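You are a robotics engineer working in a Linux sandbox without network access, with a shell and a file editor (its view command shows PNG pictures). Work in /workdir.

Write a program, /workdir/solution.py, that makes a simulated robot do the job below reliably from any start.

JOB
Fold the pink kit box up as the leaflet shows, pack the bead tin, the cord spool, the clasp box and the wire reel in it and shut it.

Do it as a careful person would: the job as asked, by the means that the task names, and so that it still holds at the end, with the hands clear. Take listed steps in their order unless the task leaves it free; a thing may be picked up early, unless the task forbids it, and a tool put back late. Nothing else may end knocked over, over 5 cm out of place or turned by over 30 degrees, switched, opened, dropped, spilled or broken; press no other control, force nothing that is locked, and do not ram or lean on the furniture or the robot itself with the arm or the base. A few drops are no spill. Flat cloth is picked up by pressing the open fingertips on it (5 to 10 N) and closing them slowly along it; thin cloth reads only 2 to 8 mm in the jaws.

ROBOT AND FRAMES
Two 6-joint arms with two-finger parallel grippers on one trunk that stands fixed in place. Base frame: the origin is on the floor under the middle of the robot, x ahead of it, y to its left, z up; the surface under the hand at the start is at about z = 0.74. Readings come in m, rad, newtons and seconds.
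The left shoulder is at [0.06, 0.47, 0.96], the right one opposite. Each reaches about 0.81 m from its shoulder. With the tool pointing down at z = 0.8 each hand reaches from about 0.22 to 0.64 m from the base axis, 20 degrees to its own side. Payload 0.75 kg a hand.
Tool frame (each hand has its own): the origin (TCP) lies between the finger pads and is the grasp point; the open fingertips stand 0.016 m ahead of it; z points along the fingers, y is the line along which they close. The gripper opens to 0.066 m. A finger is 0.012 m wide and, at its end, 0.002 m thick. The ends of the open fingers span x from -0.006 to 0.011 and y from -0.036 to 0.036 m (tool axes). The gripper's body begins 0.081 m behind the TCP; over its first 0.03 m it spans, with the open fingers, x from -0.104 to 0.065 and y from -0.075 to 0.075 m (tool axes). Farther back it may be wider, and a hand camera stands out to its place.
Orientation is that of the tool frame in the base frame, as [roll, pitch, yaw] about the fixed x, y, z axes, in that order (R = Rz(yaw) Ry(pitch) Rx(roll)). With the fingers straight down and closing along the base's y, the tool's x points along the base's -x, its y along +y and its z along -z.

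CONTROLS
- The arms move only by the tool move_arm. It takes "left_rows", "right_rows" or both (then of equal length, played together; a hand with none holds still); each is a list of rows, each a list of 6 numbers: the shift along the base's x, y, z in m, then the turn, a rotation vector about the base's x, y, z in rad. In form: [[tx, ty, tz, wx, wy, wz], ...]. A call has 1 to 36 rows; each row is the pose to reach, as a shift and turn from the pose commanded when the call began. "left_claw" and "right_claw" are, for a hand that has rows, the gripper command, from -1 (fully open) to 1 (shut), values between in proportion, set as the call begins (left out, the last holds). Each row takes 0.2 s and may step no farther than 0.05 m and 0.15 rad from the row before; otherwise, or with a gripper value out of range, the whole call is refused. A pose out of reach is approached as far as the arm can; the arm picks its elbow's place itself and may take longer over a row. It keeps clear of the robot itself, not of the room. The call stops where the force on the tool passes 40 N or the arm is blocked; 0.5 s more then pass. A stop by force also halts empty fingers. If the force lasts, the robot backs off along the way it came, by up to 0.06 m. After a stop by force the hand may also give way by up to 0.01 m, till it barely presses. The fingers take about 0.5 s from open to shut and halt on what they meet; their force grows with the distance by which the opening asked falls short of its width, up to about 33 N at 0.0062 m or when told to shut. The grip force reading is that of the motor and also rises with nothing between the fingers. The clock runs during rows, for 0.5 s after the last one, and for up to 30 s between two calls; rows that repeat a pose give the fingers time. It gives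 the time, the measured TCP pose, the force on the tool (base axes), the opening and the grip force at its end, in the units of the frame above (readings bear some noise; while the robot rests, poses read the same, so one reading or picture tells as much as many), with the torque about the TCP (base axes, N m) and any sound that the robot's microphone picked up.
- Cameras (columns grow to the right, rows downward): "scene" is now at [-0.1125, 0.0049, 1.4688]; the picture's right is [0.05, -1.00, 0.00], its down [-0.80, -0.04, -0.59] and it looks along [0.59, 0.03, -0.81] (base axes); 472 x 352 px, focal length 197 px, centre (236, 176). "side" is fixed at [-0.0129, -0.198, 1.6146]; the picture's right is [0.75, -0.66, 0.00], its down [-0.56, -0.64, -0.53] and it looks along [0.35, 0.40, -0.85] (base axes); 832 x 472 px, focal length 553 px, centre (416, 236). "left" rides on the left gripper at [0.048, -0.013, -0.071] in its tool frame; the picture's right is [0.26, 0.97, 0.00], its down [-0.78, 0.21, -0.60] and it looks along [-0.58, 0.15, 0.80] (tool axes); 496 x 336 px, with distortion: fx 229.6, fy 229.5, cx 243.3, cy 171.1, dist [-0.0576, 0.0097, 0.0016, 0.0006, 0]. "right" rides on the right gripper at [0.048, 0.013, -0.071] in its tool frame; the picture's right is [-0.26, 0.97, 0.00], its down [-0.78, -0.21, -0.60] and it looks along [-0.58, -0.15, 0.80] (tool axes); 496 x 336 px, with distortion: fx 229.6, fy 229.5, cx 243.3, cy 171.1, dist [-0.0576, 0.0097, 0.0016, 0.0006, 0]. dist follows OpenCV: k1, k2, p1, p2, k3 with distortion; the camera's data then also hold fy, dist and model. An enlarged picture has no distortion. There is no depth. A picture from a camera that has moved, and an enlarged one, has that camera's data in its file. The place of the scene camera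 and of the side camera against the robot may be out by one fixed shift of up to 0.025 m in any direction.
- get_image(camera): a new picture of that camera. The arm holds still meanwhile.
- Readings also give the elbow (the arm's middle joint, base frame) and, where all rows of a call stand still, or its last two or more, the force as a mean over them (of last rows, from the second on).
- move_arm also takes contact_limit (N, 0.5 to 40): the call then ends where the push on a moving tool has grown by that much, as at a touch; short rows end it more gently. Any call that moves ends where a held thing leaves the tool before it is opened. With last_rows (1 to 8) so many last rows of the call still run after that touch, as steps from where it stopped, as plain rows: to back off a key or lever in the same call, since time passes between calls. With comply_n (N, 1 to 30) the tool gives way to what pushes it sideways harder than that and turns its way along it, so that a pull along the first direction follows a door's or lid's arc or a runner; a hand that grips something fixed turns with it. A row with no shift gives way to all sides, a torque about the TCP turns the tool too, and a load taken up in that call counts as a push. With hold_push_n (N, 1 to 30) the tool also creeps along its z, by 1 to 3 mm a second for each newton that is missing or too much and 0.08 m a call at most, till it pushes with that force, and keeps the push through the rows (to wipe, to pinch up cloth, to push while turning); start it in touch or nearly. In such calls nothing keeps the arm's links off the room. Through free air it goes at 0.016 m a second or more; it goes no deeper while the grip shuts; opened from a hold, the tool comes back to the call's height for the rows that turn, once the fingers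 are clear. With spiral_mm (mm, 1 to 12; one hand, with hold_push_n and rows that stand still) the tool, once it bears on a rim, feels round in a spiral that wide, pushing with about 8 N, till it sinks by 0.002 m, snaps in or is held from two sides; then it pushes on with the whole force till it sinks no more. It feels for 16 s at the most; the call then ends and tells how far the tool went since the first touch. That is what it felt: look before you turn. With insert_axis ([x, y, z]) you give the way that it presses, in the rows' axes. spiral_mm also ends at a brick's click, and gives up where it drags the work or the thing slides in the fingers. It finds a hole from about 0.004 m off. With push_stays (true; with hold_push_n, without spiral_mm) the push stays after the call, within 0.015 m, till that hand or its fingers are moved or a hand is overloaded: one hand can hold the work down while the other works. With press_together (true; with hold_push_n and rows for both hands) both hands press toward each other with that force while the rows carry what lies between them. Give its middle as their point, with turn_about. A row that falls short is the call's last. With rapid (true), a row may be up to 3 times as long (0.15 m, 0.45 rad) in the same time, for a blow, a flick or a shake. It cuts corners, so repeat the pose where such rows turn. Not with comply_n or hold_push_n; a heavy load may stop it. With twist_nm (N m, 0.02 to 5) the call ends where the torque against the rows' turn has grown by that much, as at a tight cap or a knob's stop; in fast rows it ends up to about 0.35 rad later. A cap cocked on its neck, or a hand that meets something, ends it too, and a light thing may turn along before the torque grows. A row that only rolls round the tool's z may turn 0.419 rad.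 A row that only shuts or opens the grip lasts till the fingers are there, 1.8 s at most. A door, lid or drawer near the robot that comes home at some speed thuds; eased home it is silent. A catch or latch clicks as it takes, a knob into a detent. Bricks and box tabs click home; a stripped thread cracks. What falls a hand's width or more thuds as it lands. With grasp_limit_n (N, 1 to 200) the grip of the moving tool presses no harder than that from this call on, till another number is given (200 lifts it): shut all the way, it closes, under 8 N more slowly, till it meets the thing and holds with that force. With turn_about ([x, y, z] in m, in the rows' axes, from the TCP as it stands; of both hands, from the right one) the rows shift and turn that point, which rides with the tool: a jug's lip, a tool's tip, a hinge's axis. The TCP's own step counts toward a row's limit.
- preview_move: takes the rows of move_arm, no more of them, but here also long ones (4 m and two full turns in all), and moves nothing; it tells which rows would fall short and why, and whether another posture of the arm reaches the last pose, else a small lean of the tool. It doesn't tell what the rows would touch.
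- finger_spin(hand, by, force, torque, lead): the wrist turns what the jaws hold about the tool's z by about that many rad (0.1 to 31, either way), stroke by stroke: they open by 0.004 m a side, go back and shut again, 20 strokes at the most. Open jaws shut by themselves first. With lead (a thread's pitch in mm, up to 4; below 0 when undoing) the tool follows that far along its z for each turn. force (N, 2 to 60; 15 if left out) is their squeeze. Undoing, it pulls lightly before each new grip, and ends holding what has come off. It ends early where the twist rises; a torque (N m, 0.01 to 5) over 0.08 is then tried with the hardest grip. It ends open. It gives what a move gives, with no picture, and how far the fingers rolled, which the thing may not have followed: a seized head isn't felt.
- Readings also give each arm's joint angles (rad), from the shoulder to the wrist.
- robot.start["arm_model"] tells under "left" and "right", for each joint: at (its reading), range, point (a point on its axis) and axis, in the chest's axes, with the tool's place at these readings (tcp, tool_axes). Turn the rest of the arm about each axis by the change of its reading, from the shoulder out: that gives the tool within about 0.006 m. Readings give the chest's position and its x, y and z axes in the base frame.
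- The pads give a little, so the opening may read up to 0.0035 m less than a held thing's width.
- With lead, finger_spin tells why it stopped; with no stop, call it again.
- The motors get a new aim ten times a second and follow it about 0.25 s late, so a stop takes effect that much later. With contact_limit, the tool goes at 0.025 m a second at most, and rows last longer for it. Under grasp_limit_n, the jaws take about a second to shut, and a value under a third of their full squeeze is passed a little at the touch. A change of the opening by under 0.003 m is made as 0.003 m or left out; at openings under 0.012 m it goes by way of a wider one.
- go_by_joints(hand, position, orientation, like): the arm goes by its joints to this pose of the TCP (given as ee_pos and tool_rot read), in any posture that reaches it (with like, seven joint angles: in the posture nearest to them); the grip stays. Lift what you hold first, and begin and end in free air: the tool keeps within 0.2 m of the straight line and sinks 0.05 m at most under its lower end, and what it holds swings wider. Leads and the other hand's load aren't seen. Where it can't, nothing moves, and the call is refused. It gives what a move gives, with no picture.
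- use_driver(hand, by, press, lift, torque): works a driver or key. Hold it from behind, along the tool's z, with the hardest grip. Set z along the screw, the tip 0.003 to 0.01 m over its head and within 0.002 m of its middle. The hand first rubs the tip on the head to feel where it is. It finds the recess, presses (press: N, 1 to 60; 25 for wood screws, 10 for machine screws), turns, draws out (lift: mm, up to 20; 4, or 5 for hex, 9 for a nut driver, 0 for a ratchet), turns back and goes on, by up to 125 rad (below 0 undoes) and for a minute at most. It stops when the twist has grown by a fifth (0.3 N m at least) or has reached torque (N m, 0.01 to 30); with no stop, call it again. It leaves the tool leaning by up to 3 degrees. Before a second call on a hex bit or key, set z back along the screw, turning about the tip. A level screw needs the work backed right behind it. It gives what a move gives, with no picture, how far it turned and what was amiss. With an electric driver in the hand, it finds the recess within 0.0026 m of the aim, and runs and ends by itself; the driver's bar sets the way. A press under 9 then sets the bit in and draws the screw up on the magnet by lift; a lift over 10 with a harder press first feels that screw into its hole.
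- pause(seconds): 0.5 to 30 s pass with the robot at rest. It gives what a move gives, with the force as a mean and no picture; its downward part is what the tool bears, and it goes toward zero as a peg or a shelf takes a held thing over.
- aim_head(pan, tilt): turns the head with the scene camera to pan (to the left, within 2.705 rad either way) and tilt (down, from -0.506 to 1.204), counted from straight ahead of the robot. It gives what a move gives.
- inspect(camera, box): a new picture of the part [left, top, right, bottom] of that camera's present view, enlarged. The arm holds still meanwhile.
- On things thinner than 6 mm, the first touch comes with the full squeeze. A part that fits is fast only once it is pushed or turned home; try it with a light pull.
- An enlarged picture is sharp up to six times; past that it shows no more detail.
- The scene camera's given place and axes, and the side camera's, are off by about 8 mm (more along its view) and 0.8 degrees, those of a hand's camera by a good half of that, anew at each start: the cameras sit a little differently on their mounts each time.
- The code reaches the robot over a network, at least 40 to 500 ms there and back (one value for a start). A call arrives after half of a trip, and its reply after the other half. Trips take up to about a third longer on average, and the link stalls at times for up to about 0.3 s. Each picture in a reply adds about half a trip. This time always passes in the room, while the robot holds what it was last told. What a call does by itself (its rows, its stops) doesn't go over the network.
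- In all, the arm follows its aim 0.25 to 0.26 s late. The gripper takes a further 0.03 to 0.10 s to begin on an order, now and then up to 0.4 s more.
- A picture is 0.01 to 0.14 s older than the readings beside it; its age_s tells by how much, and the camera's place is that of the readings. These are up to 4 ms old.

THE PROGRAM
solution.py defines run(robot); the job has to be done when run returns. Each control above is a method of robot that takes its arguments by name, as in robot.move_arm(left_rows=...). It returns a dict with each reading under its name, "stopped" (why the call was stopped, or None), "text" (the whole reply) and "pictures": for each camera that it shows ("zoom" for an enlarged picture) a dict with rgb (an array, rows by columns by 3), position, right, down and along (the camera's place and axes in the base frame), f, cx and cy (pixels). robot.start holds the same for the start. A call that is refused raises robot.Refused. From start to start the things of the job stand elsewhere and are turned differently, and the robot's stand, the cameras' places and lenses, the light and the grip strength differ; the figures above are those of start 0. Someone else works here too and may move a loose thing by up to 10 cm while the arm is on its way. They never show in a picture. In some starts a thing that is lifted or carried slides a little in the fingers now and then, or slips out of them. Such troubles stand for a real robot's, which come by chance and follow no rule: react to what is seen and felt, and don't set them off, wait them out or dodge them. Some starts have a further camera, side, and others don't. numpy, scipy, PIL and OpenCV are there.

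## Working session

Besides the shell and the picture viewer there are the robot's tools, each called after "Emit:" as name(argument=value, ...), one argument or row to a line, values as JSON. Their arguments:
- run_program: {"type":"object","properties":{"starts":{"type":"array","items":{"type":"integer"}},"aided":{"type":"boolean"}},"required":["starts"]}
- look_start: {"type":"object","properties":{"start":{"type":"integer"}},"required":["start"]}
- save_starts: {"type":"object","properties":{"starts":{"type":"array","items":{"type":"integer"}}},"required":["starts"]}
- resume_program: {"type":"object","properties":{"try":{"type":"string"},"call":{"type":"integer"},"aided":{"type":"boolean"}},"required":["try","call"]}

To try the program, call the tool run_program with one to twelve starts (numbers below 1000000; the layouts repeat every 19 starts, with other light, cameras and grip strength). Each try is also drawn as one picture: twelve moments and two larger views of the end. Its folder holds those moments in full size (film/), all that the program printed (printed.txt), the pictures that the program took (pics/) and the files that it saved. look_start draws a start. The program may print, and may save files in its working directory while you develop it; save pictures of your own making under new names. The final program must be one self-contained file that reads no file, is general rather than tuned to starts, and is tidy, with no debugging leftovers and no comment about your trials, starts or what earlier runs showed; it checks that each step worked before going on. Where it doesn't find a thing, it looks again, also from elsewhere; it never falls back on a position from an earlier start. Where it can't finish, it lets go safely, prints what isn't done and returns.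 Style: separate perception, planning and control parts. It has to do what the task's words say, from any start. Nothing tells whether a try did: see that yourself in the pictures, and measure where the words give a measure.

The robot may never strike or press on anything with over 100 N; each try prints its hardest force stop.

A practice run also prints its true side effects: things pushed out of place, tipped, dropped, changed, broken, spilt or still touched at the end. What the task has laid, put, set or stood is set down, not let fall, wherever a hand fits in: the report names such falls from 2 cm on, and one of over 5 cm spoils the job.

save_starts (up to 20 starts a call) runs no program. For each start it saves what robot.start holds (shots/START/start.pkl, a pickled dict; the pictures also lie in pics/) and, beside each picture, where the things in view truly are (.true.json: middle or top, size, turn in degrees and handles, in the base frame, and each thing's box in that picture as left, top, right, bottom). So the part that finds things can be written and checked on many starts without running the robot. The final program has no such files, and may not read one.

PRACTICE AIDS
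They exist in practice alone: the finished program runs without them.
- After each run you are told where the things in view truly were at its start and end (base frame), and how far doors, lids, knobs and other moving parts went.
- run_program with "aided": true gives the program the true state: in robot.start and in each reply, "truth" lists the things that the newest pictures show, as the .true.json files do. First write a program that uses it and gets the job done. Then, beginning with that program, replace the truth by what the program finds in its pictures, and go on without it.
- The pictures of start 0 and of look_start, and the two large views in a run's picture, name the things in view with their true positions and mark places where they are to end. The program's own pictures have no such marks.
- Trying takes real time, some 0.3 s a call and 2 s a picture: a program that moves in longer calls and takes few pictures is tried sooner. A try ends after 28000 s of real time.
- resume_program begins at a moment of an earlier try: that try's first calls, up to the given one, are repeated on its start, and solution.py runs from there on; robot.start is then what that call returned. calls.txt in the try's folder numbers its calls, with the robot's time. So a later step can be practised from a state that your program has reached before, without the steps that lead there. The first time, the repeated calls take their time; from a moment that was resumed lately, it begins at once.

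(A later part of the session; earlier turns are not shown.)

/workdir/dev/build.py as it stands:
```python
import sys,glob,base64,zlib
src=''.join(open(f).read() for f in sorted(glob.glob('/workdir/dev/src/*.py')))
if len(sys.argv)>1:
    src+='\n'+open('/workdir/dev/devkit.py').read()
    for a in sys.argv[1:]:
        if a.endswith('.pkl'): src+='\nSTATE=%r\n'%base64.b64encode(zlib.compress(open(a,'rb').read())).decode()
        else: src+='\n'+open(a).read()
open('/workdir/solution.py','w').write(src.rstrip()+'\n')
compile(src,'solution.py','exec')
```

Emit:
run_program(
  starts=[18,15,11,0,4,12,14,108],
  aided=true,
)

```text
start 18: the program crashed; ended at 0 s after 0 calls; force stops 0; side effects: none; picture: runs/070_start18/film.png
truly, at the start (base frame, m): pink kit box middle [0.343, -0.031, 0.741], turned -59.0 degrees; bead tin middle [0.384, -0.364, 0.759], turned -99.0 degrees; pink kit box inside top [0.345, -0.031, 0.743], turned -59.0 degrees; cord spool middle [0.396, -0.285, 0.759], turned -99.0 degrees; clasp box middle [0.317, -0.273, 0.759], turned -99.0 degrees; wire reel middle [0.305, -0.352, 0.758], turned -99.0 degrees; pink kit box front wall middle [0.261, -0.08, 0.741], turned to -0.0 degrees (shut 90.0, open 0.0); pink kit box left side middle [0.287, 0.063, 0.741], turned to 0.0 degrees (shut 90.0, open 0.0); pink kit box left front ear middle [0.203, 0.013, 0.741], turned to -0.0 degrees (shut 90.0, open 0.0); pink kit box wall top middle [0.238, -0.094, 0.741], turned to -0.0 degrees (shut 90.0, open 0.0); pink kit box inner wall middle [0.216, -0.107, 0.741], turned to -0.0 degrees (shut 90.0, open 0.0); pink kit box back wall middle [0.425, 0.017, 0.741], turned to -0.0 degrees (shut 90.0, open 0.0); pink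 kit box left back ear middle [0.369, 0.111, 0.741], turned to 0.0 degrees (shut 90.0, open 0.0); pink kit box right side middle [0.4, -0.126, 0.741], turned to 0.0 degrees (shut 90.0, open 0.0); pink kit box right front ear middle [0.316, -0.176, 0.741], turned to -0.0 degrees (shut 90.0, open 0.0); pink kit box right back ear middle [0.481, -0.078, 0.741], turned to 0.0 degrees (shut 90.0, open 0.0)
truly, at the end (base frame, m): pink kit box middle [0.343, -0.031, 0.741], turned -59.0 degrees; bead tin middle [0.384, -0.364, 0.759], turned -99.0 degrees; pink kit box inside top [0.345, -0.031, 0.743], turned -59.0 degrees; cord spool middle [0.396, -0.285, 0.759], turned -99.0 degrees; clasp box middle [0.317, -0.273, 0.759], turned -99.0 degrees; wire reel middle [0.305, -0.352, 0.758], turned -99.0 degrees; pink kit box front wall middle [0.261, -0.08, 0.741], turned to -0.0 degrees (shut 90.0, open 0.0); pink kit box left side middle [0.287, 0.063, 0.741], turned to 0.0 degrees (shut 90.0, open 0.0); pink kit box left front ear middle [0.203, 0.013, 0.741], turned to -0.0 degrees (shut 90.0, open 0.0); pink kit box wall top middle [0.238, -0.094, 0.741], turned to -0.0 degrees (shut 90.0, open 0.0); pink kit box inner wall middle [0.216, -0.107, 0.741], turned to -0.0 degrees (shut 90.0, open 0.0); pink kit box back wall middle [0.425, 0.017, 0.741], turned to -0.0 degrees (shut 90.0, open 0.0); pink kit box left back ear middle [0.369, 0.111, 0.741], turned to 0.0 degrees (shut 90.0, open 0.0); pink kit box right side middle [0.4, -0.126, 0.741], turned to 0.0 degrees (shut 90.0, open 0.0); pink kit box right front ear middle [0.316, -0.176, 0.741], turned to -0.0 degrees (shut 90.0, open 0.0); pink kit box right back ear middle [0.481, -0.078, 0.741], turned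 to 0.0 degrees (shut 90.0, open 0.0)
truly, parts that move: pink kit box front wall turns from 90 (shut) to 0 (open) degrees: -0 at the start, -0 to -0 on the way, -0 at the end; pink kit box left side turns from 90 (shut) to 0 (open) degrees: 0 at the start, 0 to 0 on the way, 0 at the end; pink kit box left front ear turns from 90 (shut) to 0 (open) degrees: -0 at the start, -0 to -0 on the way, -0 at the end; pink kit box wall top turns from 90 (shut) to 0 (open) degrees: -0 at the start, -0 to -0 on the way, -0 at the end; pink kit box inner wall turns from 90 (shut) to 0 (open) degrees: -0 at the start, -0 to -0 on the way, -0 at the end; pink kit box back wall turns from 90 (shut) to 0 (open) degrees: -0 at the start, -0 to -0 on the way, -0 at the end; pink kit box left back ear turns from 90 (shut) to 0 (open) degrees: 0 at the start, 0 to 0 on the way, 0 at the end; pink kit box right side turns from 90 (shut) to 0 (open) degrees: 0 at the start, 0 to 0 on the way, 0 at the end
Traceback (most recent call last):
  File "solution.py", line 1906, in run
    try: main(Spy(robot))
         ~~~~^^^^^^^^^^^^
  File "solution.py", line 2019, in main
    def main(robot): work(robot)
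                     ~~~~^^^^^^^
  File "solution.py", line 2015, in work
    log('=====',k,step.what,f'[{robot.n} t{robot.t:.0f}]')
    ~~~^^^^^^^^^^^^^^^^^^^^^^^^^^^^^^^^^^^^^^^^^^^^^^^^^^^
  File "solution.py", line 1866, in log
    def log(*a): print(*a,file=_F,flush=True)
                 ~~~~~^^^^^^^^^^^^^^^^^^^^^^^
TypeError: print() got an unexpected keyword argument 'file'

During handling of the above exception, another exception occurred:

Traceback (most recent call last):
  File "solution.py", line 1907, in run
    except Exception: log(traceback.format_exc());print('EXC')
                      ~~~^^^^^^^^^^^^^^^^^^^^^^^^
  File "solution.py", line 1866, in log
    def log(*a): print(*a,file=_F,flush=True)
                 ~~~~~^^^^^^^^^^^^^^^^^^^^^^^
TypeError: print() got an unexpected keyword argument 'file'

start 15: the program crashed; ended at 0 s after 0 calls; force stops 0; side effects: none; picture: runs/070_start15/film.png
truly, at the start (base frame, m): pink kit box middle [0.296, 0.262, 0.741], turned -96.0 degrees; bead tin middle [0.443, -0.105, 0.759], turned -71.0 degrees; pink kit box inside top [0.298, 0.261, 0.743], turned -96.0 degrees; cord spool middle [0.417, -0.029, 0.759], turned -71.0 degrees; clasp box middle [0.341, -0.056, 0.759], turned -71.0 degrees; wire reel middle [0.368, -0.131, 0.758], turned -71.0 degrees; pink kit box back wall middle [0.391, 0.251, 0.741], turned to -0.0 degrees (shut 90.0, open 0.0); goods board middle [0.392, -0.08, 0.745], turned -71.0 degrees; pink kit box right back ear middle [0.379, 0.142, 0.741], turned to 0.0 degrees (shut 90.0, open 0.0); pink kit box right side middle [0.285, 0.152, 0.741], turned to 0.0 degrees (shut 90.0, open 0.0); pink kit box lid middle [0.481, 0.242, 0.741],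 turned to -0.0 degrees (shut 90.0, open 0.0); pink kit box right lid wing middle [0.473, 0.142, 0.741], turned to 0.0 degrees (shut 90.0, open 0.0); pink kit box left back ear middle [0.402, 0.361, 0.741], turned to 0.0 degrees (shut 90.0, open 0.0); pink kit box left side middle [0.308, 0.371, 0.741], turned to 0.0 degrees (shut 90.0, open 0.0); pink kit box front wall middle [0.202, 0.272, 0.741], turned to -0.0 degrees (shut 90.0, open 0.0); pink kit box right front ear middle [0.188, 0.163, 0.741], turned to -0.0 degrees (shut 90.0, open 0.0)
truly, at the end (base frame, m): pink kit box middle [0.296, 0.262, 0.741], turned -96.0 degrees; bead tin middle [0.443, -0.105, 0.759], turned -71.0 degrees; pink kit box inside top [0.298, 0.261, 0.743], turned -96.0 degrees; cord spool middle [0.417, -0.029, 0.759], turned -71.0 degrees; clasp box middle [0.341, -0.056, 0.759], turned -71.0 degrees; wire reel middle [0.368, -0.131, 0.758], turned -71.0 degrees; pink kit box back wall middle [0.391, 0.251, 0.741], turned to -0.0 degrees (shut 90.0, open 0.0); goods board middle [0.392, -0.08, 0.745], turned -71.0 degrees; pink kit box right back ear middle [0.379, 0.142, 0.741], turned to 0.0 degrees (shut 90.0, open 0.0); pink kit box right side middle [0.285, 0.152, 0.741], turned to 0.0 degrees (shut 90.0, open 0.0); pink kit box lid middle [0.481, 0.242, 0.741], turned to -0.0 degrees (shut 90.0, open 0.0); pink kit box right lid wing middle [0.473, 0.142, 0.741], turned to 0.0 degrees (shut 90.0, open 0.0); pink kit box left back ear middle [0.402, 0.361, 0.741], turned to 0.0 degrees (shut 90.0, open 0.0); pink kit box left side middle [0.308, 0.371, 0.741], turned to 0.0 degrees (shut 90.0, open 0.0); pink kit box front wall middle [0.202, 0.272, 0.741], turned to -0.0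 degrees (shut 90.0, open 0.0); pink kit box right front ear middle [0.188, 0.163, 0.741], turned to -0.0 degrees (shut 90.0, open 0.0)
truly, parts that move: pink kit box back wall turns from 90 (shut) to 0 (open) degrees: -0 at the start, -0 to -0 on the way, -0 at the end; pink kit box right back ear turns from 90 (shut) to 0 (open) degrees: 0 at the start, 0 to 0 on the way, 0 at the end; pink kit box right side turns from 90 (shut) to 0 (open) degrees: 0 at the start, 0 to 0 on the way, 0 at the end; pink kit box lid turns from 90 (shut) to 0 (open) degrees: -0 at the start, -0 to -0 on the way, -0 at the end; pink kit box right lid wing turns from 90 (shut) to 0 (open) degrees: 0 at the start, 0 to 0 on the way, 0 at the end; pink kit box left back ear turns from 90 (shut) to 0 (open) degrees: 0 at the start, 0 to 0 on the way, 0 at the end; pink kit box left side turns from 90 (shut) to 0 (open) degrees: 0 at the start, 0 to 0 on the way, 0 at the end; pink kit box front wall turns from 90 (shut) to 0 (open) degrees: -0 at the start, -0 to -0 on the way, -0 at the end
Traceback (most recent call last):
  File "solution.py", line 1906, in run
    try: main(Spy(robot))
         ~~~~^^^^^^^^^^^^
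  File "solution.py", line 2019, in main
    def main(robot): work(robot)
                     ~~~~^^^^^^^
  File "solution.py", line 2015, in work
    log('=====',k,step.what,f'[{robot.n} t{robot.t:.0f}]')
    ~~~^^^^^^^^^^^^^^^^^^^^^^^^^^^^^^^^^^^^^^^^^^^^^^^^^^^
  File "solution.py", line 1866, in log
    def log(*a): print(*a,file=_F,flush=True)
                 ~~~~~^^^^^^^^^^^^^^^^^^^^^^^
TypeError: print() got an unexpected keyword argument 'file'

During handling of the above exception, another exception occurred:

Traceback (most recent call last):
  File "solution.py", line 1907, in run
    except Exception: log(traceback.format_exc());print('EXC')
                      ~~~^^^^^^^^^^^^^^^^^^^^^^^^
  File "solution.py", line 1866, in log
    def log(*a): print(*a,file=_F,flush=True)
                 ~~~~~^^^^^^^^^^^^^^^^^^^^^^^
TypeError: print() got an unexpected keyword argument 'file'

start 11: the program crashed; ended at 0 s after 0 calls; force stops 0; side effects: none; picture: runs/070_start11/film.png
truly, at the start (base frame, m): pink kit box middle [0.321, 0.228, 0.741], turned -68.0 degrees; bead tin middle [0.398, -0.135, 0.759], turned -67.0 degrees; pink kit box inside top [0.323, 0.228, 0.743], turned -68.0 degrees; cord spool middle [0.367, -0.061, 0.759], turned -67.0 degrees; clasp box middle [0.293, -0.092, 0.759], turned -67.0 degrees; wire reel middle [0.324, -0.166, 0.758], turned -67.0 degrees; goods board middle [0.345, -0.113, 0.745], turned -67.0 degrees; pink kit box right side middle [0.362, 0.125, 0.741], turned to 0.0 degrees (shut 90.0, open 0.0); pink kit box right front ear middle [0.271, 0.089, 0.741], turned to -0.0 degrees (shut 90.0, open 0.0); pink kit box front wall middle [0.233, 0.193, 0.741], turned to -0.0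 degrees (shut 90.0, open 0.0); pink kit box wall top middle [0.208, 0.183, 0.741], turned to -0.0 degrees (shut 90.0, open 0.0); pink kit box right back ear middle [0.45, 0.16, 0.741], turned to 0.0 degrees (shut 90.0, open 0.0); pink kit box back wall middle [0.41, 0.263, 0.741], turned to -0.0 degrees (shut 90.0, open 0.0); pink kit box inner wall middle [0.183, 0.173, 0.741], turned to 0.0 degrees (shut 90.0, open 0.0); pink kit box left side middle [0.281, 0.33, 0.741], turned to 0.0 degrees (shut 90.0, open 0.0); pink kit box left front ear middle [0.19, 0.294, 0.741], turned to -0.0 degrees (shut 90.0, open 0.0)
truly, at the end (base frame, m): pink kit box middle [0.321, 0.228, 0.741], turned -68.0 degrees; bead tin middle [0.398, -0.135, 0.759], turned -67.0 degrees; pink kit box inside top [0.323, 0.228, 0.743], turned -68.0 degrees; cord spool middle [0.367, -0.061, 0.759], turned -67.0 degrees; clasp box middle [0.293, -0.092, 0.759], turned -67.0 degrees; wire reel middle [0.324, -0.166, 0.758], turned -67.0 degrees; goods board middle [0.345, -0.113, 0.745], turned -67.0 degrees; pink kit box right side middle [0.362, 0.125, 0.741], turned to 0.0 degrees (shut 90.0, open 0.0); pink kit box right front ear middle [0.271, 0.089, 0.741], turned to -0.0 degrees (shut 90.0, open 0.0); pink kit box front wall middle [0.233, 0.193, 0.741], turned to -0.0 degrees (shut 90.0, open 0.0); pink kit box wall top middle [0.208, 0.183, 0.741], turned to -0.0 degrees (shut 90.0, open 0.0); pink kit box right back ear middle [0.45, 0.16, 0.741], turned to 0.0 degrees (shut 90.0, open 0.0); pink kit box back wall middle [0.41, 0.263, 0.741], turned to -0.0 degrees (shut 90.0, open 0.0); pink kit box inner wall middle [0.183, 0.173, 0.741], turned to 0.0 degrees (shut 90.0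, open 0.0); pink kit box left side middle [0.281, 0.33, 0.741], turned to 0.0 degrees (shut 90.0, open 0.0); pink kit box left front ear middle [0.19, 0.294, 0.741], turned to -0.0 degrees (shut 90.0, open 0.0)
truly, parts that move: pink kit box right side turns from 90 (shut) to 0 (open) degrees: 0 at the start, 0 to 0 on the way, 0 at the end; pink kit box right front ear turns from 90 (shut) to 0 (open) degrees: -0 at the start, -0 to -0 on the way, -0 at the end; pink kit box front wall turns from 90 (shut) to 0 (open) degrees: -0 at the start, -0 to -0 on the way, -0 at the end; pink kit box wall top turns from 90 (shut) to 0 (open) degrees: -0 at the start, -0 to -0 on the way, -0 at the end; pink kit box right back ear turns from 90 (shut) to 0 (open) degrees: 0 at the start, 0 to 0 on the way, 0 at the end; pink kit box back wall turns from 90 (shut) to 0 (open) degrees: -0 at the start, -0 to -0 on the way, -0 at the end; pink kit box inner wall turns from 90 (shut) to 0 (open) degrees: 0 at the start, 0 to 0 on the way, 0 at the end; pink kit box left side turns from 90 (shut) to 0 (open) degrees: 0 at the start, 0 to 0 on the way, 0 at the end
Traceback (most recent call last):
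  File "solution.py", line 1906, in run
    try: main(Spy(robot))
         ~~~~^^^^^^^^^^^^
  File "solution.py", line 2019, in main
    def main(robot): work(robot)
                     ~~~~^^^^^^^
  File "solution.py", line 2015, in work
    log('=====',k,step.what,f'[{robot.n} t{robot.t:.0f}]')
    ~~~^^^^^^^^^^^^^^^^^^^^^^^^^^^^^^^^^^^^^^^^^^^^^^^^^^^
  File "solution.py", line 1866, in log
    def log(*a): print(*a,file=_F,flush=True)
                 ~~~~~^^^^^^^^^^^^^^^^^^^^^^^
TypeError: print() got an unexpected keyword argument 'file'

During handling of the above exception, another exception occurred:

Traceback (most recent call last):
  File "solution.py", line 1907, in run
    except Exception: log(traceback.format_exc());print('EXC')
                      ~~~^^^^^^^^^^^^^^^^^^^^^^^^
  File "solution.py", line 1866, in log
    def log(*a): print(*a,file=_F,flush=True)
                 ~~~~~^^^^^^^^^^^^^^^^^^^^^^^
TypeError: print() got an unexpected keyword argument 'file'

start 0: the program crashed; ended at 0 s after 0 calls; force stops 0; side effects: none; picture: runs/070_start0/film.png
truly, at the start (base frame, m): pink kit box middle [0.274, 0.224, 0.741], turned -113.0 degrees; bead tin middle [0.432, -0.054, 0.759], turned -35.0 degrees; pink kit box inside top [0.275, 0.223, 0.743], turned -113.0 degrees; cord spool middle [0.366, -0.008, 0.759], turned -35.0 degrees; clasp box middle [0.32, -0.073, 0.759], turned -35.0 degrees; wire reel middle [0.386, -0.119, 0.758], turned -35.0 degrees; pink kit box left back ear middle [0.403, 0.289, 0.741], turned to 0.0 degrees (shut 90.0, open 0.0); pink kit box left lid wing middle [0.486, 0.244, 0.741], turned to 0.0 degrees (shut 90.0, open 0.0); pink kit box left side middle [0.316, 0.326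, 0.741], turned to 0.0 degrees (shut 90.0, open 0.0); pink kit box back wall middle [0.362, 0.187, 0.741], turned to -0.0 degrees (shut 90.0, open 0.0); pink kit box lid middle [0.445, 0.153, 0.741], turned to -0.0 degrees (shut 90.0, open 0.0); goods board middle [0.376, -0.063, 0.745], turned -35.0 degrees; pink kit box lid flap middle [0.524, 0.12, 0.741], turned to 0.0 degrees (shut 90.0, open 0.0); pink kit box left front ear middle [0.226, 0.363, 0.741], turned to -0.0 degrees (shut 90.0, open 0.0); pink kit box right back ear middle [0.319, 0.086, 0.741], turned to 0.0 degrees (shut 90.0, open 0.0); pink kit box right lid wing middle [0.409, 0.06, 0.741], turned to 0.0 degrees (shut 90.0, open 0.0)
truly, at the end (base frame, m): pink kit box middle [0.274, 0.224, 0.741], turned -113.0 degrees; bead tin middle [0.432, -0.054, 0.759], turned -35.0 degrees; pink kit box inside top [0.275, 0.223, 0.743], turned -113.0 degrees; cord spool middle [0.366, -0.008, 0.759], turned -35.0 degrees; clasp box middle [0.32, -0.073, 0.759], turned -35.0 degrees; wire reel middle [0.386, -0.119, 0.758], turned -35.0 degrees; pink kit box left back ear middle [0.403, 0.289, 0.741], turned to 0.0 degrees (shut 90.0, open 0.0); pink kit box left lid wing middle [0.486, 0.244, 0.741], turned to 0.0 degrees (shut 90.0, open 0.0); pink kit box left side middle [0.316, 0.326, 0.741], turned to 0.0 degrees (shut 90.0, open 0.0); pink kit box back wall middle [0.362, 0.187, 0.741], turned to -0.0 degrees (shut 90.0, open 0.0); pink kit box lid middle [0.445, 0.153, 0.741], turned to -0.0 degrees (shut 90.0, open 0.0); goods board middle [0.376, -0.063, 0.745], turned -35.0 degrees; pink kit box lid flap middle [0.524, 0.12, 0.741], turned to 0.0 degrees (shut 90.0, open 0.0); pink kit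 box left front ear middle [0.226, 0.363, 0.741], turned to -0.0 degrees (shut 90.0, open 0.0); pink kit box right back ear middle [0.319, 0.086, 0.741], turned to 0.0 degrees (shut 90.0, open 0.0); pink kit box right lid wing middle [0.409, 0.06, 0.741], turned to 0.0 degrees (shut 90.0, open 0.0)
truly, parts that move: pink kit box left back ear turns from 90 (shut) to 0 (open) degrees: 0 at the start, 0 to 0 on the way, 0 at the end; pink kit box left lid wing turns from 90 (shut) to 0 (open) degrees: 0 at the start, 0 to 0 on the way, 0 at the end; pink kit box left side turns from 90 (shut) to 0 (open) degrees: 0 at the start, 0 to 0 on the way, 0 at the end; pink kit box back wall turns from 90 (shut) to 0 (open) degrees: -0 at the start, -0 to -0 on the way, -0 at the end; pink kit box lid turns from 90 (shut) to 0 (open) degrees: -0 at the start, -0 to -0 on the way, -0 at the end; pink kit box lid flap turns from 90 (shut) to 0 (open) degrees: 0 at the start, 0 to 0 on the way, 0 at the end; pink kit box left front ear turns from 90 (shut) to 0 (open) degrees: -0 at the start, -0 to -0 on the way, -0 at the end; pink kit box right back ear turns from 90 (shut) to 0 (open) degrees: 0 at the start, 0 to 0 on the way, 0 at the end
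Traceback (most recent call last):
  File "solution.py", line 1906, in run
    try: main(Spy(robot))
         ~~~~^^^^^^^^^^^^
  File "solution.py", line 2019, in main
    def main(robot): work(robot)
                     ~~~~^^^^^^^
  File "solution.py", line 2015, in work
    log('=====',k,step.what,f'[{robot.n} t{robot.t:.0f}]')
    ~~~^^^^^^^^^^^^^^^^^^^^^^^^^^^^^^^^^^^^^^^^^^^^^^^^^^^
  File "solution.py", line 1866, in log
    def log(*a): print(*a,file=_F,flush=True)
                 ~~~~~^^^^^^^^^^^^^^^^^^^^^^^
TypeError: print() got an unexpected keyword argument 'file'

During handling of the above exception, another exception occurred:

Traceback (most recent call last):
  File "solution.py", line 1907, in run
    except Exception: log(traceback.format_exc());print('EXC')
                      ~~~^^^^^^^^^^^^^^^^^^^^^^^^
  File "solution.py", line 1866, in log
    def log(*a): print(*a,file=_F,flush=True)
                 ~~~~~^^^^^^^^^^^^^^^^^^^^^^^
TypeError: print() got an unexpected keyword argument 'file'

start 4: the program crashed; ended at 0 s after 0 calls; force stops 0; side effects: none; picture: runs/070_start4/film.png
truly, at the start (base frame, m): pink kit box middle [0.353, -0.049, 0.741], turned -80.0 degrees; bead tin middle [0.499, -0.306, 0.759], turned -88.0 degrees; pink kit box inside top [0.354, -0.048, 0.743], turned -80.0 degrees; cord spool middle [0.495, -0.226, 0.759], turned -88.0 degrees; clasp box middle [0.415, -0.229, 0.759], turned -88.0 degrees; wire reel middle [0.419, -0.309, 0.758], turned -88.0 degrees; goods board middle [0.457, -0.268, 0.745], turned -88.0 degrees; pink kit box left front ear middle [0.237, 0.043, 0.741], turned to -0.0 degrees (shut 90.0, open 0.0); pink kit box left side middle [0.333, 0.06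, 0.741], turned to 0.0 degrees (shut 90.0, open 0.0); pink kit box front wall middle [0.259, -0.065, 0.741], turned to -0.0 degrees (shut 90.0, open 0.0); pink kit box wall top middle [0.232, -0.07, 0.741], turned to -0.0 degrees (shut 90.0, open 0.0); pink kit box inner wall middle [0.206, -0.075, 0.741], turned to -0.0 degrees (shut 90.0, open 0.0); pink kit box left back ear middle [0.426, 0.076, 0.741], turned to 0.0 degrees (shut 90.0, open 0.0); pink kit box back wall middle [0.446, -0.032, 0.741], turned to -0.0 degrees (shut 90.0, open 0.0); pink kit box right front ear middle [0.276, -0.174, 0.741], turned to -0.0 degrees (shut 90.0, open 0.0); pink kit box right side middle [0.372, -0.157, 0.741], turned to 0.0 degrees (shut 90.0, open 0.0)
truly, at the end (base frame, m): pink kit box middle [0.353, -0.049, 0.741], turned -80.0 degrees; bead tin middle [0.499, -0.306, 0.759], turned -88.0 degrees; pink kit box inside top [0.354, -0.048, 0.743], turned -80.0 degrees; cord spool middle [0.495, -0.226, 0.759], turned -88.0 degrees; clasp box middle [0.415, -0.229, 0.759], turned -88.0 degrees; wire reel middle [0.419, -0.309, 0.758], turned -88.0 degrees; goods board middle [0.457, -0.268, 0.745], turned -88.0 degrees; pink kit box left front ear middle [0.237, 0.043, 0.741], turned to -0.0 degrees (shut 90.0, open 0.0); pink kit box left side middle [0.333, 0.06, 0.741], turned to 0.0 degrees (shut 90.0, open 0.0); pink kit box front wall middle [0.259, -0.065, 0.741], turned to -0.0 degrees (shut 90.0, open 0.0); pink kit box wall top middle [0.232, -0.07, 0.741], turned to -0.0 degrees (shut 90.0, open 0.0); pink kit box inner wall middle [0.206, -0.075, 0.741], turned to -0.0 degrees (shut 90.0, open 0.0); pink kit box left back ear middle [0.426, 0.076, 0.741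], turned to 0.0 degrees (shut 90.0, open 0.0); pink kit box back wall middle [0.446, -0.032, 0.741], turned to -0.0 degrees (shut 90.0, open 0.0); pink kit box right front ear middle [0.276, -0.174, 0.741], turned to -0.0 degrees (shut 90.0, open 0.0); pink kit box right side middle [0.372, -0.157, 0.741], turned to 0.0 degrees (shut 90.0, open 0.0)
truly, parts that move: pink kit box left front ear turns from 90 (shut) to 0 (open) degrees: -0 at the start, -0 to -0 on the way, -0 at the end; pink kit box left side turns from 90 (shut) to 0 (open) degrees: 0 at the start, 0 to 0 on the way, 0 at the end; pink kit box front wall turns from 90 (shut) to 0 (open) degrees: -0 at the start, -0 to -0 on the way, -0 at the end; pink kit box wall top turns from 90 (shut) to 0 (open) degrees: -0 at the start, -0 to -0 on the way, -0 at the end; pink kit box inner wall turns from 90 (shut) to 0 (open) degrees: -0 at the start, -0 to -0 on the way, -0 at the end; pink kit box left back ear turns from 90 (shut) to 0 (open) degrees: 0 at the start, 0 to 0 on the way, 0 at the end; pink kit box back wall turns from 90 (shut) to 0 (open) degrees: -0 at the start, -0 to -0 on the way, -0 at the end; pink kit box right front ear turns from 90 (shut) to 0 (open) degrees: -0 at the start, -0 to -0 on the way, -0 at the end
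Traceback (most recent call last):
  File "solution.py", line 1906, in run
    try: main(Spy(robot))
         ~~~~^^^^^^^^^^^^
  File "solution.py", line 2019, in main
    def main(robot): work(robot)
                     ~~~~^^^^^^^
  File "solution.py", line 2015, in work
    log('=====',k,step.what,f'[{robot.n} t{robot.t:.0f}]')
    ~~~^^^^^^^^^^^^^^^^^^^^^^^^^^^^^^^^^^^^^^^^^^^^^^^^^^^
  File "solution.py", line 1866, in log
    def log(*a): print(*a,file=_F,flush=True)
                 ~~~~~^^^^^^^^^^^^^^^^^^^^^^^
TypeError: print() got an unexpected keyword argument 'file'

During handling of the above exception, another exception occurred:

Traceback (most recent call last):
  File "solution.py", line 1907, in run
    except Exception: log(traceback.format_exc());print('EXC')
                      ~~~^^^^^^^^^^^^^^^^^^^^^^^^
  File "solution.py", line 1866, in log
    def log(*a): print(*a,file=_F,flush=True)
                 ~~~~~^^^^^^^^^^^^^^^^^^^^^^^
TypeError: print() got an unexpected keyword argument 'file'

start 12: the program crashed; ended at 0 s after 0 calls; force stops 0; side effects: none; picture: runs/070_start12/film.png
truly, at the start (base frame, m): pink kit box middle [0.344, 0.076, 0.741], turned -74.0 degrees; bead tin middle [0.42, -0.151, 0.759], turned 10.0 degrees; pink kit box inside top [0.345, 0.076, 0.743], turned -74.0 degrees; cord spool middle [0.341, -0.165, 0.759], turned 10.0 degrees; clasp box middle [0.354, -0.244, 0.759], turned 10.0 degrees; wire reel middle [0.433, -0.23, 0.758], turned 10.0 degrees; pink kit box back wall middle [0.435, 0.102, 0.741], turned to -0.0 degrees (shut 90.0, open 0.0); pink kit box front wall middle [0.252, 0.05, 0.741], turned to -0.0 degrees (shut 90.0, open 0.0); pink kit box right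 side middle [0.374, -0.03, 0.741], turned to 0.0 degrees (shut 90.0, open 0.0); pink kit box left side middle [0.313, 0.182, 0.741], turned to 0.0 degrees (shut 90.0, open 0.0); pink kit box wall top middle [0.226, 0.042, 0.741], turned to -0.0 degrees (shut 90.0, open 0.0); pink kit box right back ear middle [0.465, -0.004, 0.741], turned to 0.0 degrees (shut 90.0, open 0.0); goods board middle [0.387, -0.198, 0.745], turned 10.0 degrees; pink kit box right front ear middle [0.28, -0.057, 0.741], turned to -0.0 degrees (shut 90.0, open 0.0); pink kit box left back ear middle [0.404, 0.208, 0.741], turned to 0.0 degrees (shut 90.0, open 0.0); pink kit box inner wall middle [0.201, 0.035, 0.741], turned to 0.0 degrees (shut 90.0, open 0.0)
truly, at the end (base frame, m): pink kit box middle [0.344, 0.076, 0.741], turned -74.0 degrees; bead tin middle [0.42, -0.151, 0.759], turned 10.0 degrees; pink kit box inside top [0.345, 0.076, 0.743], turned -74.0 degrees; cord spool middle [0.341, -0.165, 0.759], turned 10.0 degrees; clasp box middle [0.354, -0.244, 0.759], turned 10.0 degrees; wire reel middle [0.433, -0.23, 0.758], turned 10.0 degrees; pink kit box back wall middle [0.435, 0.102, 0.741], turned to -0.0 degrees (shut 90.0, open 0.0); pink kit box front wall middle [0.252, 0.05, 0.741], turned to -0.0 degrees (shut 90.0, open 0.0); pink kit box right side middle [0.374, -0.03, 0.741], turned to 0.0 degrees (shut 90.0, open 0.0); pink kit box left side middle [0.313, 0.182, 0.741], turned to 0.0 degrees (shut 90.0, open 0.0); pink kit box wall top middle [0.226, 0.042, 0.741], turned to -0.0 degrees (shut 90.0, open 0.0); pink kit box right back ear middle [0.465, -0.004, 0.741], turned to 0.0 degrees (shut 90.0, open 0.0); goods board middle [0.387, -0.198, 0.745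], turned 10.0 degrees; pink kit box right front ear middle [0.28, -0.057, 0.741], turned to -0.0 degrees (shut 90.0, open 0.0); pink kit box left back ear middle [0.404, 0.208, 0.741], turned to 0.0 degrees (shut 90.0, open 0.0); pink kit box inner wall middle [0.201, 0.035, 0.741], turned to 0.0 degrees (shut 90.0, open 0.0)
truly, parts that move: pink kit box back wall turns from 90 (shut) to 0 (open) degrees: -0 at the start, -0 to -0 on the way, -0 at the end; pink kit box front wall turns from 90 (shut) to 0 (open) degrees: -0 at the start, -0 to -0 on the way, -0 at the end; pink kit box right side turns from 90 (shut) to 0 (open) degrees: 0 at the start, 0 to 0 on the way, 0 at the end; pink kit box left side turns from 90 (shut) to 0 (open) degrees: 0 at the start, 0 to 0 on the way, 0 at the end; pink kit box wall top turns from 90 (shut) to 0 (open) degrees: -0 at the start, -0 to -0 on the way, -0 at the end; pink kit box right back ear turns from 90 (shut) to 0 (open) degrees: 0 at the start, 0 to 0 on the way, 0 at the end; pink kit box right front ear turns from 90 (shut) to 0 (open) degrees: -0 at the start, -0 to -0 on the way, -0 at the end; pink kit box left back ear turns from 90 (shut) to 0 (open) degrees: 0 at the start, 0 to 0 on the way, 0 at the end
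Traceback (most recent call last):
  File "solution.py", line 1906, in run
    try: main(Spy(robot))
         ~~~~^^^^^^^^^^^^
  File "solution.py", line 2019, in main
    def main(robot): work(robot)
                     ~~~~^^^^^^^
  File "solution.py", line 2015, in work
    log('=====',k,step.what,f'[{robot.n} t{robot.t:.0f}]')
    ~~~^^^^^^^^^^^^^^^^^^^^^^^^^^^^^^^^^^^^^^^^^^^^^^^^^^^
  File "solution.py", line 1866, in log
    def log(*a): print(*a,file=_F,flush=True)
                 ~~~~~^^^^^^^^^^^^^^^^^^^^^^^
TypeError: print() got an unexpected keyword argument 'file'

During handling of the above exception, another exception occurred:

Traceback (most recent call last):
  File "solution.py", line 1907, in run
    except Exception: log(traceback.format_exc());print('EXC')
                      ~~~^^^^^^^^^^^^^^^^^^^^^^^^
  File "solution.py", line 1866, in log
    def log(*a): print(*a,file=_F,flush=True)
                 ~~~~~^^^^^^^^^^^^^^^^^^^^^^^
TypeError: print() got an unexpected keyword argument 'file'

start 14: the program crashed; ended at 0 s after 0 calls; force stops 0; side effects: none; picture: runs/070_start14/film.png
truly, at the start (base frame, m): pink kit box middle [0.297, 0.018, 0.741], turned -119.0 degrees; bead tin middle [0.348, -0.287, 0.759], turned 155.0 degrees; pink kit box inside top [0.298, 0.017, 0.743], turned -119.0 degrees; cord spool middle [0.42, -0.321, 0.759], turned 155.0 degrees; clasp box middle [0.454, -0.249, 0.759], turned 155.0 degrees; wire reel middle [0.382, -0.215, 0.758], turned 155.0 degrees; pink kit box right side middle [0.244, -0.079, 0.741], turned to 0.0 degrees (shut 90.0, open 0.0); pink kit box back wall middle [0.38, -0.027, 0.741], turned to -0.0 degrees (shut 90.0, open 0.0); goods board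 middle [0.401, -0.268, 0.745], turned 155.0 degrees; pink kit box front wall middle [0.213, 0.064, 0.741], turned to -0.0 degrees (shut 90.0, open 0.0); pink kit box right back ear middle [0.327, -0.124, 0.741], turned to 0.0 degrees (shut 90.0, open 0.0); pink kit box right front ear middle [0.158, -0.032, 0.741], turned to -0.0 degrees (shut 90.0, open 0.0); pink kit box wall top middle [0.189, 0.077, 0.741], turned to -0.0 degrees (shut 90.0, open 0.0); pink kit box left side middle [0.349, 0.115, 0.741], turned to 0.0 degrees (shut 90.0, open 0.0); pink kit box inner wall middle [0.166, 0.089, 0.741], turned to -0.0 degrees (shut 90.0, open 0.0); pink kit box left back ear middle [0.432, 0.069, 0.741], turned to 0.0 degrees (shut 90.0, open 0.0)
truly, at the end (base frame, m): pink kit box middle [0.297, 0.018, 0.741], turned -119.0 degrees; bead tin middle [0.348, -0.287, 0.759], turned 155.0 degrees; pink kit box inside top [0.298, 0.017, 0.743], turned -119.0 degrees; cord spool middle [0.42, -0.321, 0.759], turned 155.0 degrees; clasp box middle [0.454, -0.249, 0.759], turned 155.0 degrees; wire reel middle [0.382, -0.215, 0.758], turned 155.0 degrees; pink kit box right side middle [0.244, -0.079, 0.741], turned to 0.0 degrees (shut 90.0, open 0.0); pink kit box back wall middle [0.38, -0.027, 0.741], turned to -0.0 degrees (shut 90.0, open 0.0); goods board middle [0.401, -0.268, 0.745], turned 155.0 degrees; pink kit box front wall middle [0.213, 0.064, 0.741], turned to -0.0 degrees (shut 90.0, open 0.0); pink kit box right back ear middle [0.327, -0.124, 0.741], turned to 0.0 degrees (shut 90.0, open 0.0); pink kit box right front ear middle [0.158, -0.032, 0.741], turned to -0.0 degrees (shut 90.0, open 0.0); pink kit box wall top middle [0.189, 0.077,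 0.741], turned to -0.0 degrees (shut 90.0, open 0.0); pink kit box left side middle [0.349, 0.115, 0.741], turned to 0.0 degrees (shut 90.0, open 0.0); pink kit box inner wall middle [0.166, 0.089, 0.741], turned to -0.0 degrees (shut 90.0, open 0.0); pink kit box left back ear middle [0.432, 0.069, 0.741], turned to 0.0 degrees (shut 90.0, open 0.0)
truly, parts that move: pink kit box right side turns from 90 (shut) to 0 (open) degrees: 0 at the start, 0 to 0 on the way, 0 at the end; pink kit box back wall turns from 90 (shut) to 0 (open) degrees: -0 at the start, -0 to -0 on the way, -0 at the end; pink kit box front wall turns from 90 (shut) to 0 (open) degrees: -0 at the start, -0 to -0 on the way, -0 at the end; pink kit box right back ear turns from 90 (shut) to 0 (open) degrees: 0 at the start, 0 to 0 on the way, 0 at the end; pink kit box right front ear turns from 90 (shut) to 0 (open) degrees: -0 at the start, -0 to -0 on the way, -0 at the end; pink kit box wall top turns from 90 (shut) to 0 (open) degrees: -0 at the start, -0 to -0 on the way, -0 at the end; pink kit box left side turns from 90 (shut) to 0 (open) degrees: 0 at the start, 0 to 0 on the way, 0 at the end; pink kit box inner wall turns from 90 (shut) to 0 (open) degrees: -0 at the start, -0 to -0 on the way, -0 at the end
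Traceback (most recent call last):
  File "solution.py", line 1906, in run
    try: main(Spy(robot))
         ~~~~^^^^^^^^^^^^
  File "solution.py", line 2019, in main
    def main(robot): work(robot)
                     ~~~~^^^^^^^
  File "solution.py", line 2015, in work
    log('=====',k,step.what,f'[{robot.n} t{robot.t:.0f}]')
    ~~~^^^^^^^^^^^^^^^^^^^^^^^^^^^^^^^^^^^^^^^^^^^^^^^^^^^
  File "solution.py", line 1866, in log
    def log(*a): print(*a,file=_F,flush=True)
                 ~~~~~^^^^^^^^^^^^^^^^^^^^^^^
TypeError: print() got an unexpected keyword argument 'file'

During handling of the above exception, another exception occurred:

Traceback (most recent call last):
  File "solution.py", line 1907, in run
    except Exception: log(traceback.format_exc());print('EXC')
                      ~~~^^^^^^^^^^^^^^^^^^^^^^^^
  File "solution.py", line 1866, in log
    def log(*a): print(*a,file=_F,flush=True)
                 ~~~~~^^^^^^^^^^^^^^^^^^^^^^^
TypeError: print() got an unexpected keyword argument 'file'

start 108: the program crashed; ended at 0 s after 0 calls; force stops 0; side effects: none; picture: runs/070_start108/film.png
truly, at the start (base frame, m): pink kit box middle [0.322, 0.128, 0.741], turned -63.0 degrees; bead tin middle [0.384, -0.129, 0.759], turned 108.0 degrees; pink kit box inside top [0.324, 0.129, 0.743], turned -63.0 degrees; cord spool middle [0.408, -0.205, 0.759], turned 108.0 degrees; clasp box middle [0.484, -0.181, 0.759], turned 108.0 degrees; wire reel middle [0.46, -0.105, 0.758], turned 108.0 degrees; pink kit box right side middle [0.373, 0.03, 0.741], turned to 0.0 degrees (shut 90.0, open 0.0); pink kit box front wall middle [0.238, 0.085, 0.741], turned to -0.0 degrees (shut 90.0, open 0.0); goods board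 middle [0.434, -0.155, 0.745], turned 108.0 degrees; pink kit box back wall middle [0.407, 0.171, 0.741], turned to -0.0 degrees (shut 90.0, open 0.0); pink kit box wall top middle [0.214, 0.073, 0.741], turned to -0.0 degrees (shut 90.0, open 0.0); pink kit box right front ear middle [0.286, -0.014, 0.741], turned to -0.0 degrees (shut 90.0, open 0.0); pink kit box right back ear middle [0.457, 0.073, 0.741], turned to 0.0 degrees (shut 90.0, open 0.0); pink kit box left side middle [0.272, 0.226, 0.741], turned to 0.0 degrees (shut 90.0, open 0.0); pink kit box inner wall middle [0.19, 0.061, 0.741], turned to -0.0 degrees (shut 90.0, open 0.0); pink kit box left front ear middle [0.186, 0.182, 0.741], turned to -0.0 degrees (shut 90.0, open 0.0)
truly, at the end (base frame, m): pink kit box middle [0.322, 0.128, 0.741], turned -63.0 degrees; bead tin middle [0.384, -0.129, 0.759], turned 108.0 degrees; pink kit box inside top [0.324, 0.129, 0.743], turned -63.0 degrees; cord spool middle [0.408, -0.205, 0.759], turned 108.0 degrees; clasp box middle [0.484, -0.181, 0.759], turned 108.0 degrees; wire reel middle [0.46, -0.105, 0.758], turned 108.0 degrees; pink kit box right side middle [0.373, 0.03, 0.741], turned to 0.0 degrees (shut 90.0, open 0.0); pink kit box front wall middle [0.238, 0.085, 0.741], turned to -0.0 degrees (shut 90.0, open 0.0); goods board middle [0.434, -0.155, 0.745], turned 108.0 degrees; pink kit box back wall middle [0.407, 0.171, 0.741], turned to -0.0 degrees (shut 90.0, open 0.0); pink kit box wall top middle [0.214, 0.073, 0.741], turned to -0.0 degrees (shut 90.0, open 0.0); pink kit box right front ear middle [0.286, -0.014, 0.741], turned to -0.0 degrees (shut 90.0, open 0.0); pink kit box right back ear middle [0.457, 0.073, 0.741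], turned to 0.0 degrees (shut 90.0, open 0.0); pink kit box left side middle [0.272, 0.226, 0.741], turned to 0.0 degrees (shut 90.0, open 0.0); pink kit box inner wall middle [0.19, 0.061, 0.741], turned to -0.0 degrees (shut 90.0, open 0.0); pink kit box left front ear middle [0.186, 0.182, 0.741], turned to -0.0 degrees (shut 90.0, open 0.0)
truly, parts that move: pink kit box right side turns from 90 (shut) to 0 (open) degrees: 0 at the start, 0 to 0 on the way, 0 at the end; pink kit box front wall turns from 90 (shut) to 0 (open) degrees: -0 at the start, -0 to -0 on the way, -0 at the end; pink kit box back wall turns from 90 (shut) to 0 (open) degrees: -0 at the start, -0 to -0 on the way, -0 at the end; pink kit box wall top turns from 90 (shut) to 0 (open) degrees: -0 at the start, -0 to -0 on the way, -0 at the end; pink kit box right front ear turns from 90 (shut) to 0 (open) degrees: -0 at the start, -0 to -0 on the way, -0 at the end; pink kit box right back ear turns from 90 (shut) to 0 (open) degrees: 0 at the start, 0 to 0 on the way, 0 at the end; pink kit box left side turns from 90 (shut) to 0 (open) degrees: 0 at the start, 0 to 0 on the way, 0 at the end; pink kit box inner wall turns from 90 (shut) to 0 (open) degrees: -0 at the start, -0 to -0 on the way, -0 at the end
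Traceback (most recent call last):
  File "solution.py", line 1906, in run
    try: main(Spy(robot))
         ~~~~^^^^^^^^^^^^
  File "solution.py", line 2019, in main
    def main(robot): work(robot)
                     ~~~~^^^^^^^
  File "solution.py", line 2015, in work
    log('=====',k,step.what,f'[{robot.n} t{robot.t:.0f}]')
    ~~~^^^^^^^^^^^^^^^^^^^^^^^^^^^^^^^^^^^^^^^^^^^^^^^^^^^
  File "solution.py", line 1866, in log
    def log(*a): print(*a,file=_F,flush=True)
                 ~~~~~^^^^^^^^^^^^^^^^^^^^^^^
TypeError: print() got an unexpected keyword argument 'file'

During handling of the above exception, another exception occurred:

Traceback (most recent call last):
  File "solution.py", line 1907, in run
    except Exception: log(traceback.format_exc());print('EXC')
                      ~~~^^^^^^^^^^^^^^^^^^^^^^^^
  File "solution.py", line 1866, in log
    def log(*a): print(*a,file=_F,flush=True)
                 ~~~~~^^^^^^^^^^^^^^^^^^^^^^^
TypeError: print() got an unexpected keyword argument 'file'
```

```bash
cd /workdir; sed -i 's/^def log(\*a): print(\*a,file=_F,flush=True)/def log(*a,_p=print): _p(*a,file=_F,flush=True)/' dev/devkit.py; cat > dev/b.sh <<'EOF'
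#!/bin/bash
cd /workdir; python3 dev/build.py dev/clear.py dev/x0.py dev/x.py "$@"
EOF
chmod +x dev/b.sh; dev/b.sh; rm -rf runs/070_*
```

```text
(no output)
```

Emit:
run_program(
  starts=[18],
  aided=true,
)

```text
start 18: the program ran to its end; ended at 500 s after 298 calls; force stops 0; side effects: kit board was pushed out of place; kit box left front ear is still touched; picture: runs/071_start18/film.png
truly, at the start (base frame, m): pink kit box middle [0.343, -0.031, 0.741], turned -59.0 degrees; bead tin middle [0.384, -0.364, 0.759], turned -99.0 degrees; pink kit box inside top [0.345, -0.031, 0.743], turned -59.0 degrees; cord spool middle [0.396, -0.285, 0.759], turned -99.0 degrees; clasp box middle [0.317, -0.273, 0.759], turned -99.0 degrees; wire reel middle [0.305, -0.352, 0.758], turned -99.0 degrees; pink kit box front wall middle [0.261, -0.08, 0.741], turned to -0.0 degrees (shut 90.0, open 0.0); pink kit box left side middle [0.287, 0.063, 0.741], turned to 0.0 degrees (shut 90.0, open 0.0); pink kit box left front ear middle [0.203, 0.013, 0.741], turned to -0.0 degrees (shut 90.0, open 0.0); pink kit box wall top middle [0.238, -0.094, 0.741], turned to -0.0 degrees (shut 90.0, open 0.0); pink kit box inner wall middle [0.216, -0.107, 0.741], turned to -0.0 degrees (shut 90.0, open 0.0); pink kit box back wall middle [0.425, 0.017, 0.741], turned to -0.0 degrees (shut 90.0, open 0.0); pink kit box left back ear middle [0.369, 0.111, 0.741], turned to 0.0 degrees (shut 90.0, open 0.0); pink kit box right side middle [0.4, -0.126, 0.741], turned to 0.0 degrees (shut 90.0, open 0.0); pink kit box right front ear middle [0.316, -0.176, 0.741], turned to -0.0 degrees (shut 90.0, open 0.0); pink kit box right back ear middle [0.481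, -0.078, 0.741], turned to 0.0 degrees (shut 90.0, open 0.0)
truly, at the end (base frame, m): pink kit box middle [0.306, 0.349, 0.881], turned -131.0 degrees; bead tin middle [0.433, -0.428, 0.759], turned -99.0 degrees; pink kit box inside top [0.307, 0.348, 0.882], turned -131.0 degrees; cord spool middle [0.445, -0.349, 0.759], turned -99.0 degrees; clasp box middle [0.366, -0.336, 0.759], turned -99.0 degrees; wire reel middle [0.354, -0.415, 0.758], turned -99.0 degrees; pink kit box left front ear middle [0.271, 0.421, 0.977], turned to 32.4 degrees (shut 90.0, open 0.0); pink kit box wall top middle [0.204, 0.401, 0.925], turned to 0.4 degrees (shut 90.0, open 0.0); pink kit box front wall middle [0.227, 0.39, 0.915], turned to 1.1 degrees (shut 90.0, open 0.0); pink kit box inner wall middle [0.182, 0.412, 0.934], turned to 0.9 degrees (shut 90.0, open 0.0); pink kit box left side middle [0.357, 0.393, 0.95], turned to 74.5 degrees (shut 90.0, open 0.0); pink kit box right front ear middle [0.173, 0.316, 0.88], turned to -12.4 degrees (shut 90.0, open 0.0); pink kit box right side middle [0.257, 0.278, 0.851], turned to 84.4 degrees (shut 90.0, open 0.0); pink kit box left back ear middle [0.436, 0.353, 0.917], turned to -0.4 degrees (shut 90.0, open 0.0); pink kit box back wall middle [0.386, 0.308, 0.849], turned to 1.3 degrees (shut 90.0, open 0.0); pink kit box right back ear middle [0.332, 0.235, 0.814], turned to -12.8 degrees (shut 90.0, open 0.0)
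truly, parts that move: pink kit box front wall turns from 90 (shut) to 0 (open) degrees: -0 at the start, -6.1 to 1.1 on the way, 1.1 at the end; pink kit box left side turns from 90 (shut) to 0 (open) degrees: 0 at the start, -0.1 to 146.6 on the way, 74.5 at the end; pink kit box left front ear turns from 90 (shut) to 0 (open) degrees: -0 at the start, -27.9 to 33 on the way, 32.4 at the end; pink kit box wall top turns from 90 (shut) to 0 (open) degrees: -0 at the start, -0 to 2.2 on the way, 0.4 at the end; pink kit box inner wall turns from 90 (shut) to 0 (open) degrees: -0 at the start, -0 to 2.4 on the way, 0.9 at the end; pink kit box back wall turns from 90 (shut) to 0 (open) degrees: -0 at the start, -0.2 to 2.6 on the way, 1.3 at the end; pink kit box left back ear turns from 90 (shut) to 0 (open) degrees: 0 at the start, -27.9 to 4.2 on the way, -0.4 at the end; pink kit box right side turns from 90 (shut) to 0 (open) degrees: 0 at the start, 0 to 146.8 on the way, 84.4 at the end
Trouble trying to measure the left arm: too few pictures agree
Trouble trying to fold the left ears in: the box was not found as it should be
Trouble trying to fold the left ears in: the box was not found as it should be
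Trouble trying to fold the left ears in: the box was not found as it should be
Trouble trying to fold the left ears in: the box was not found as it should be
Trouble trying to fold the left ears in: the box was not found as it should be
Trouble trying to fold the left ears in: the box was not found as it should be
Trouble trying to fold the left ears in: the box was not found as it should be
NOT DONE fold the left ears in
```

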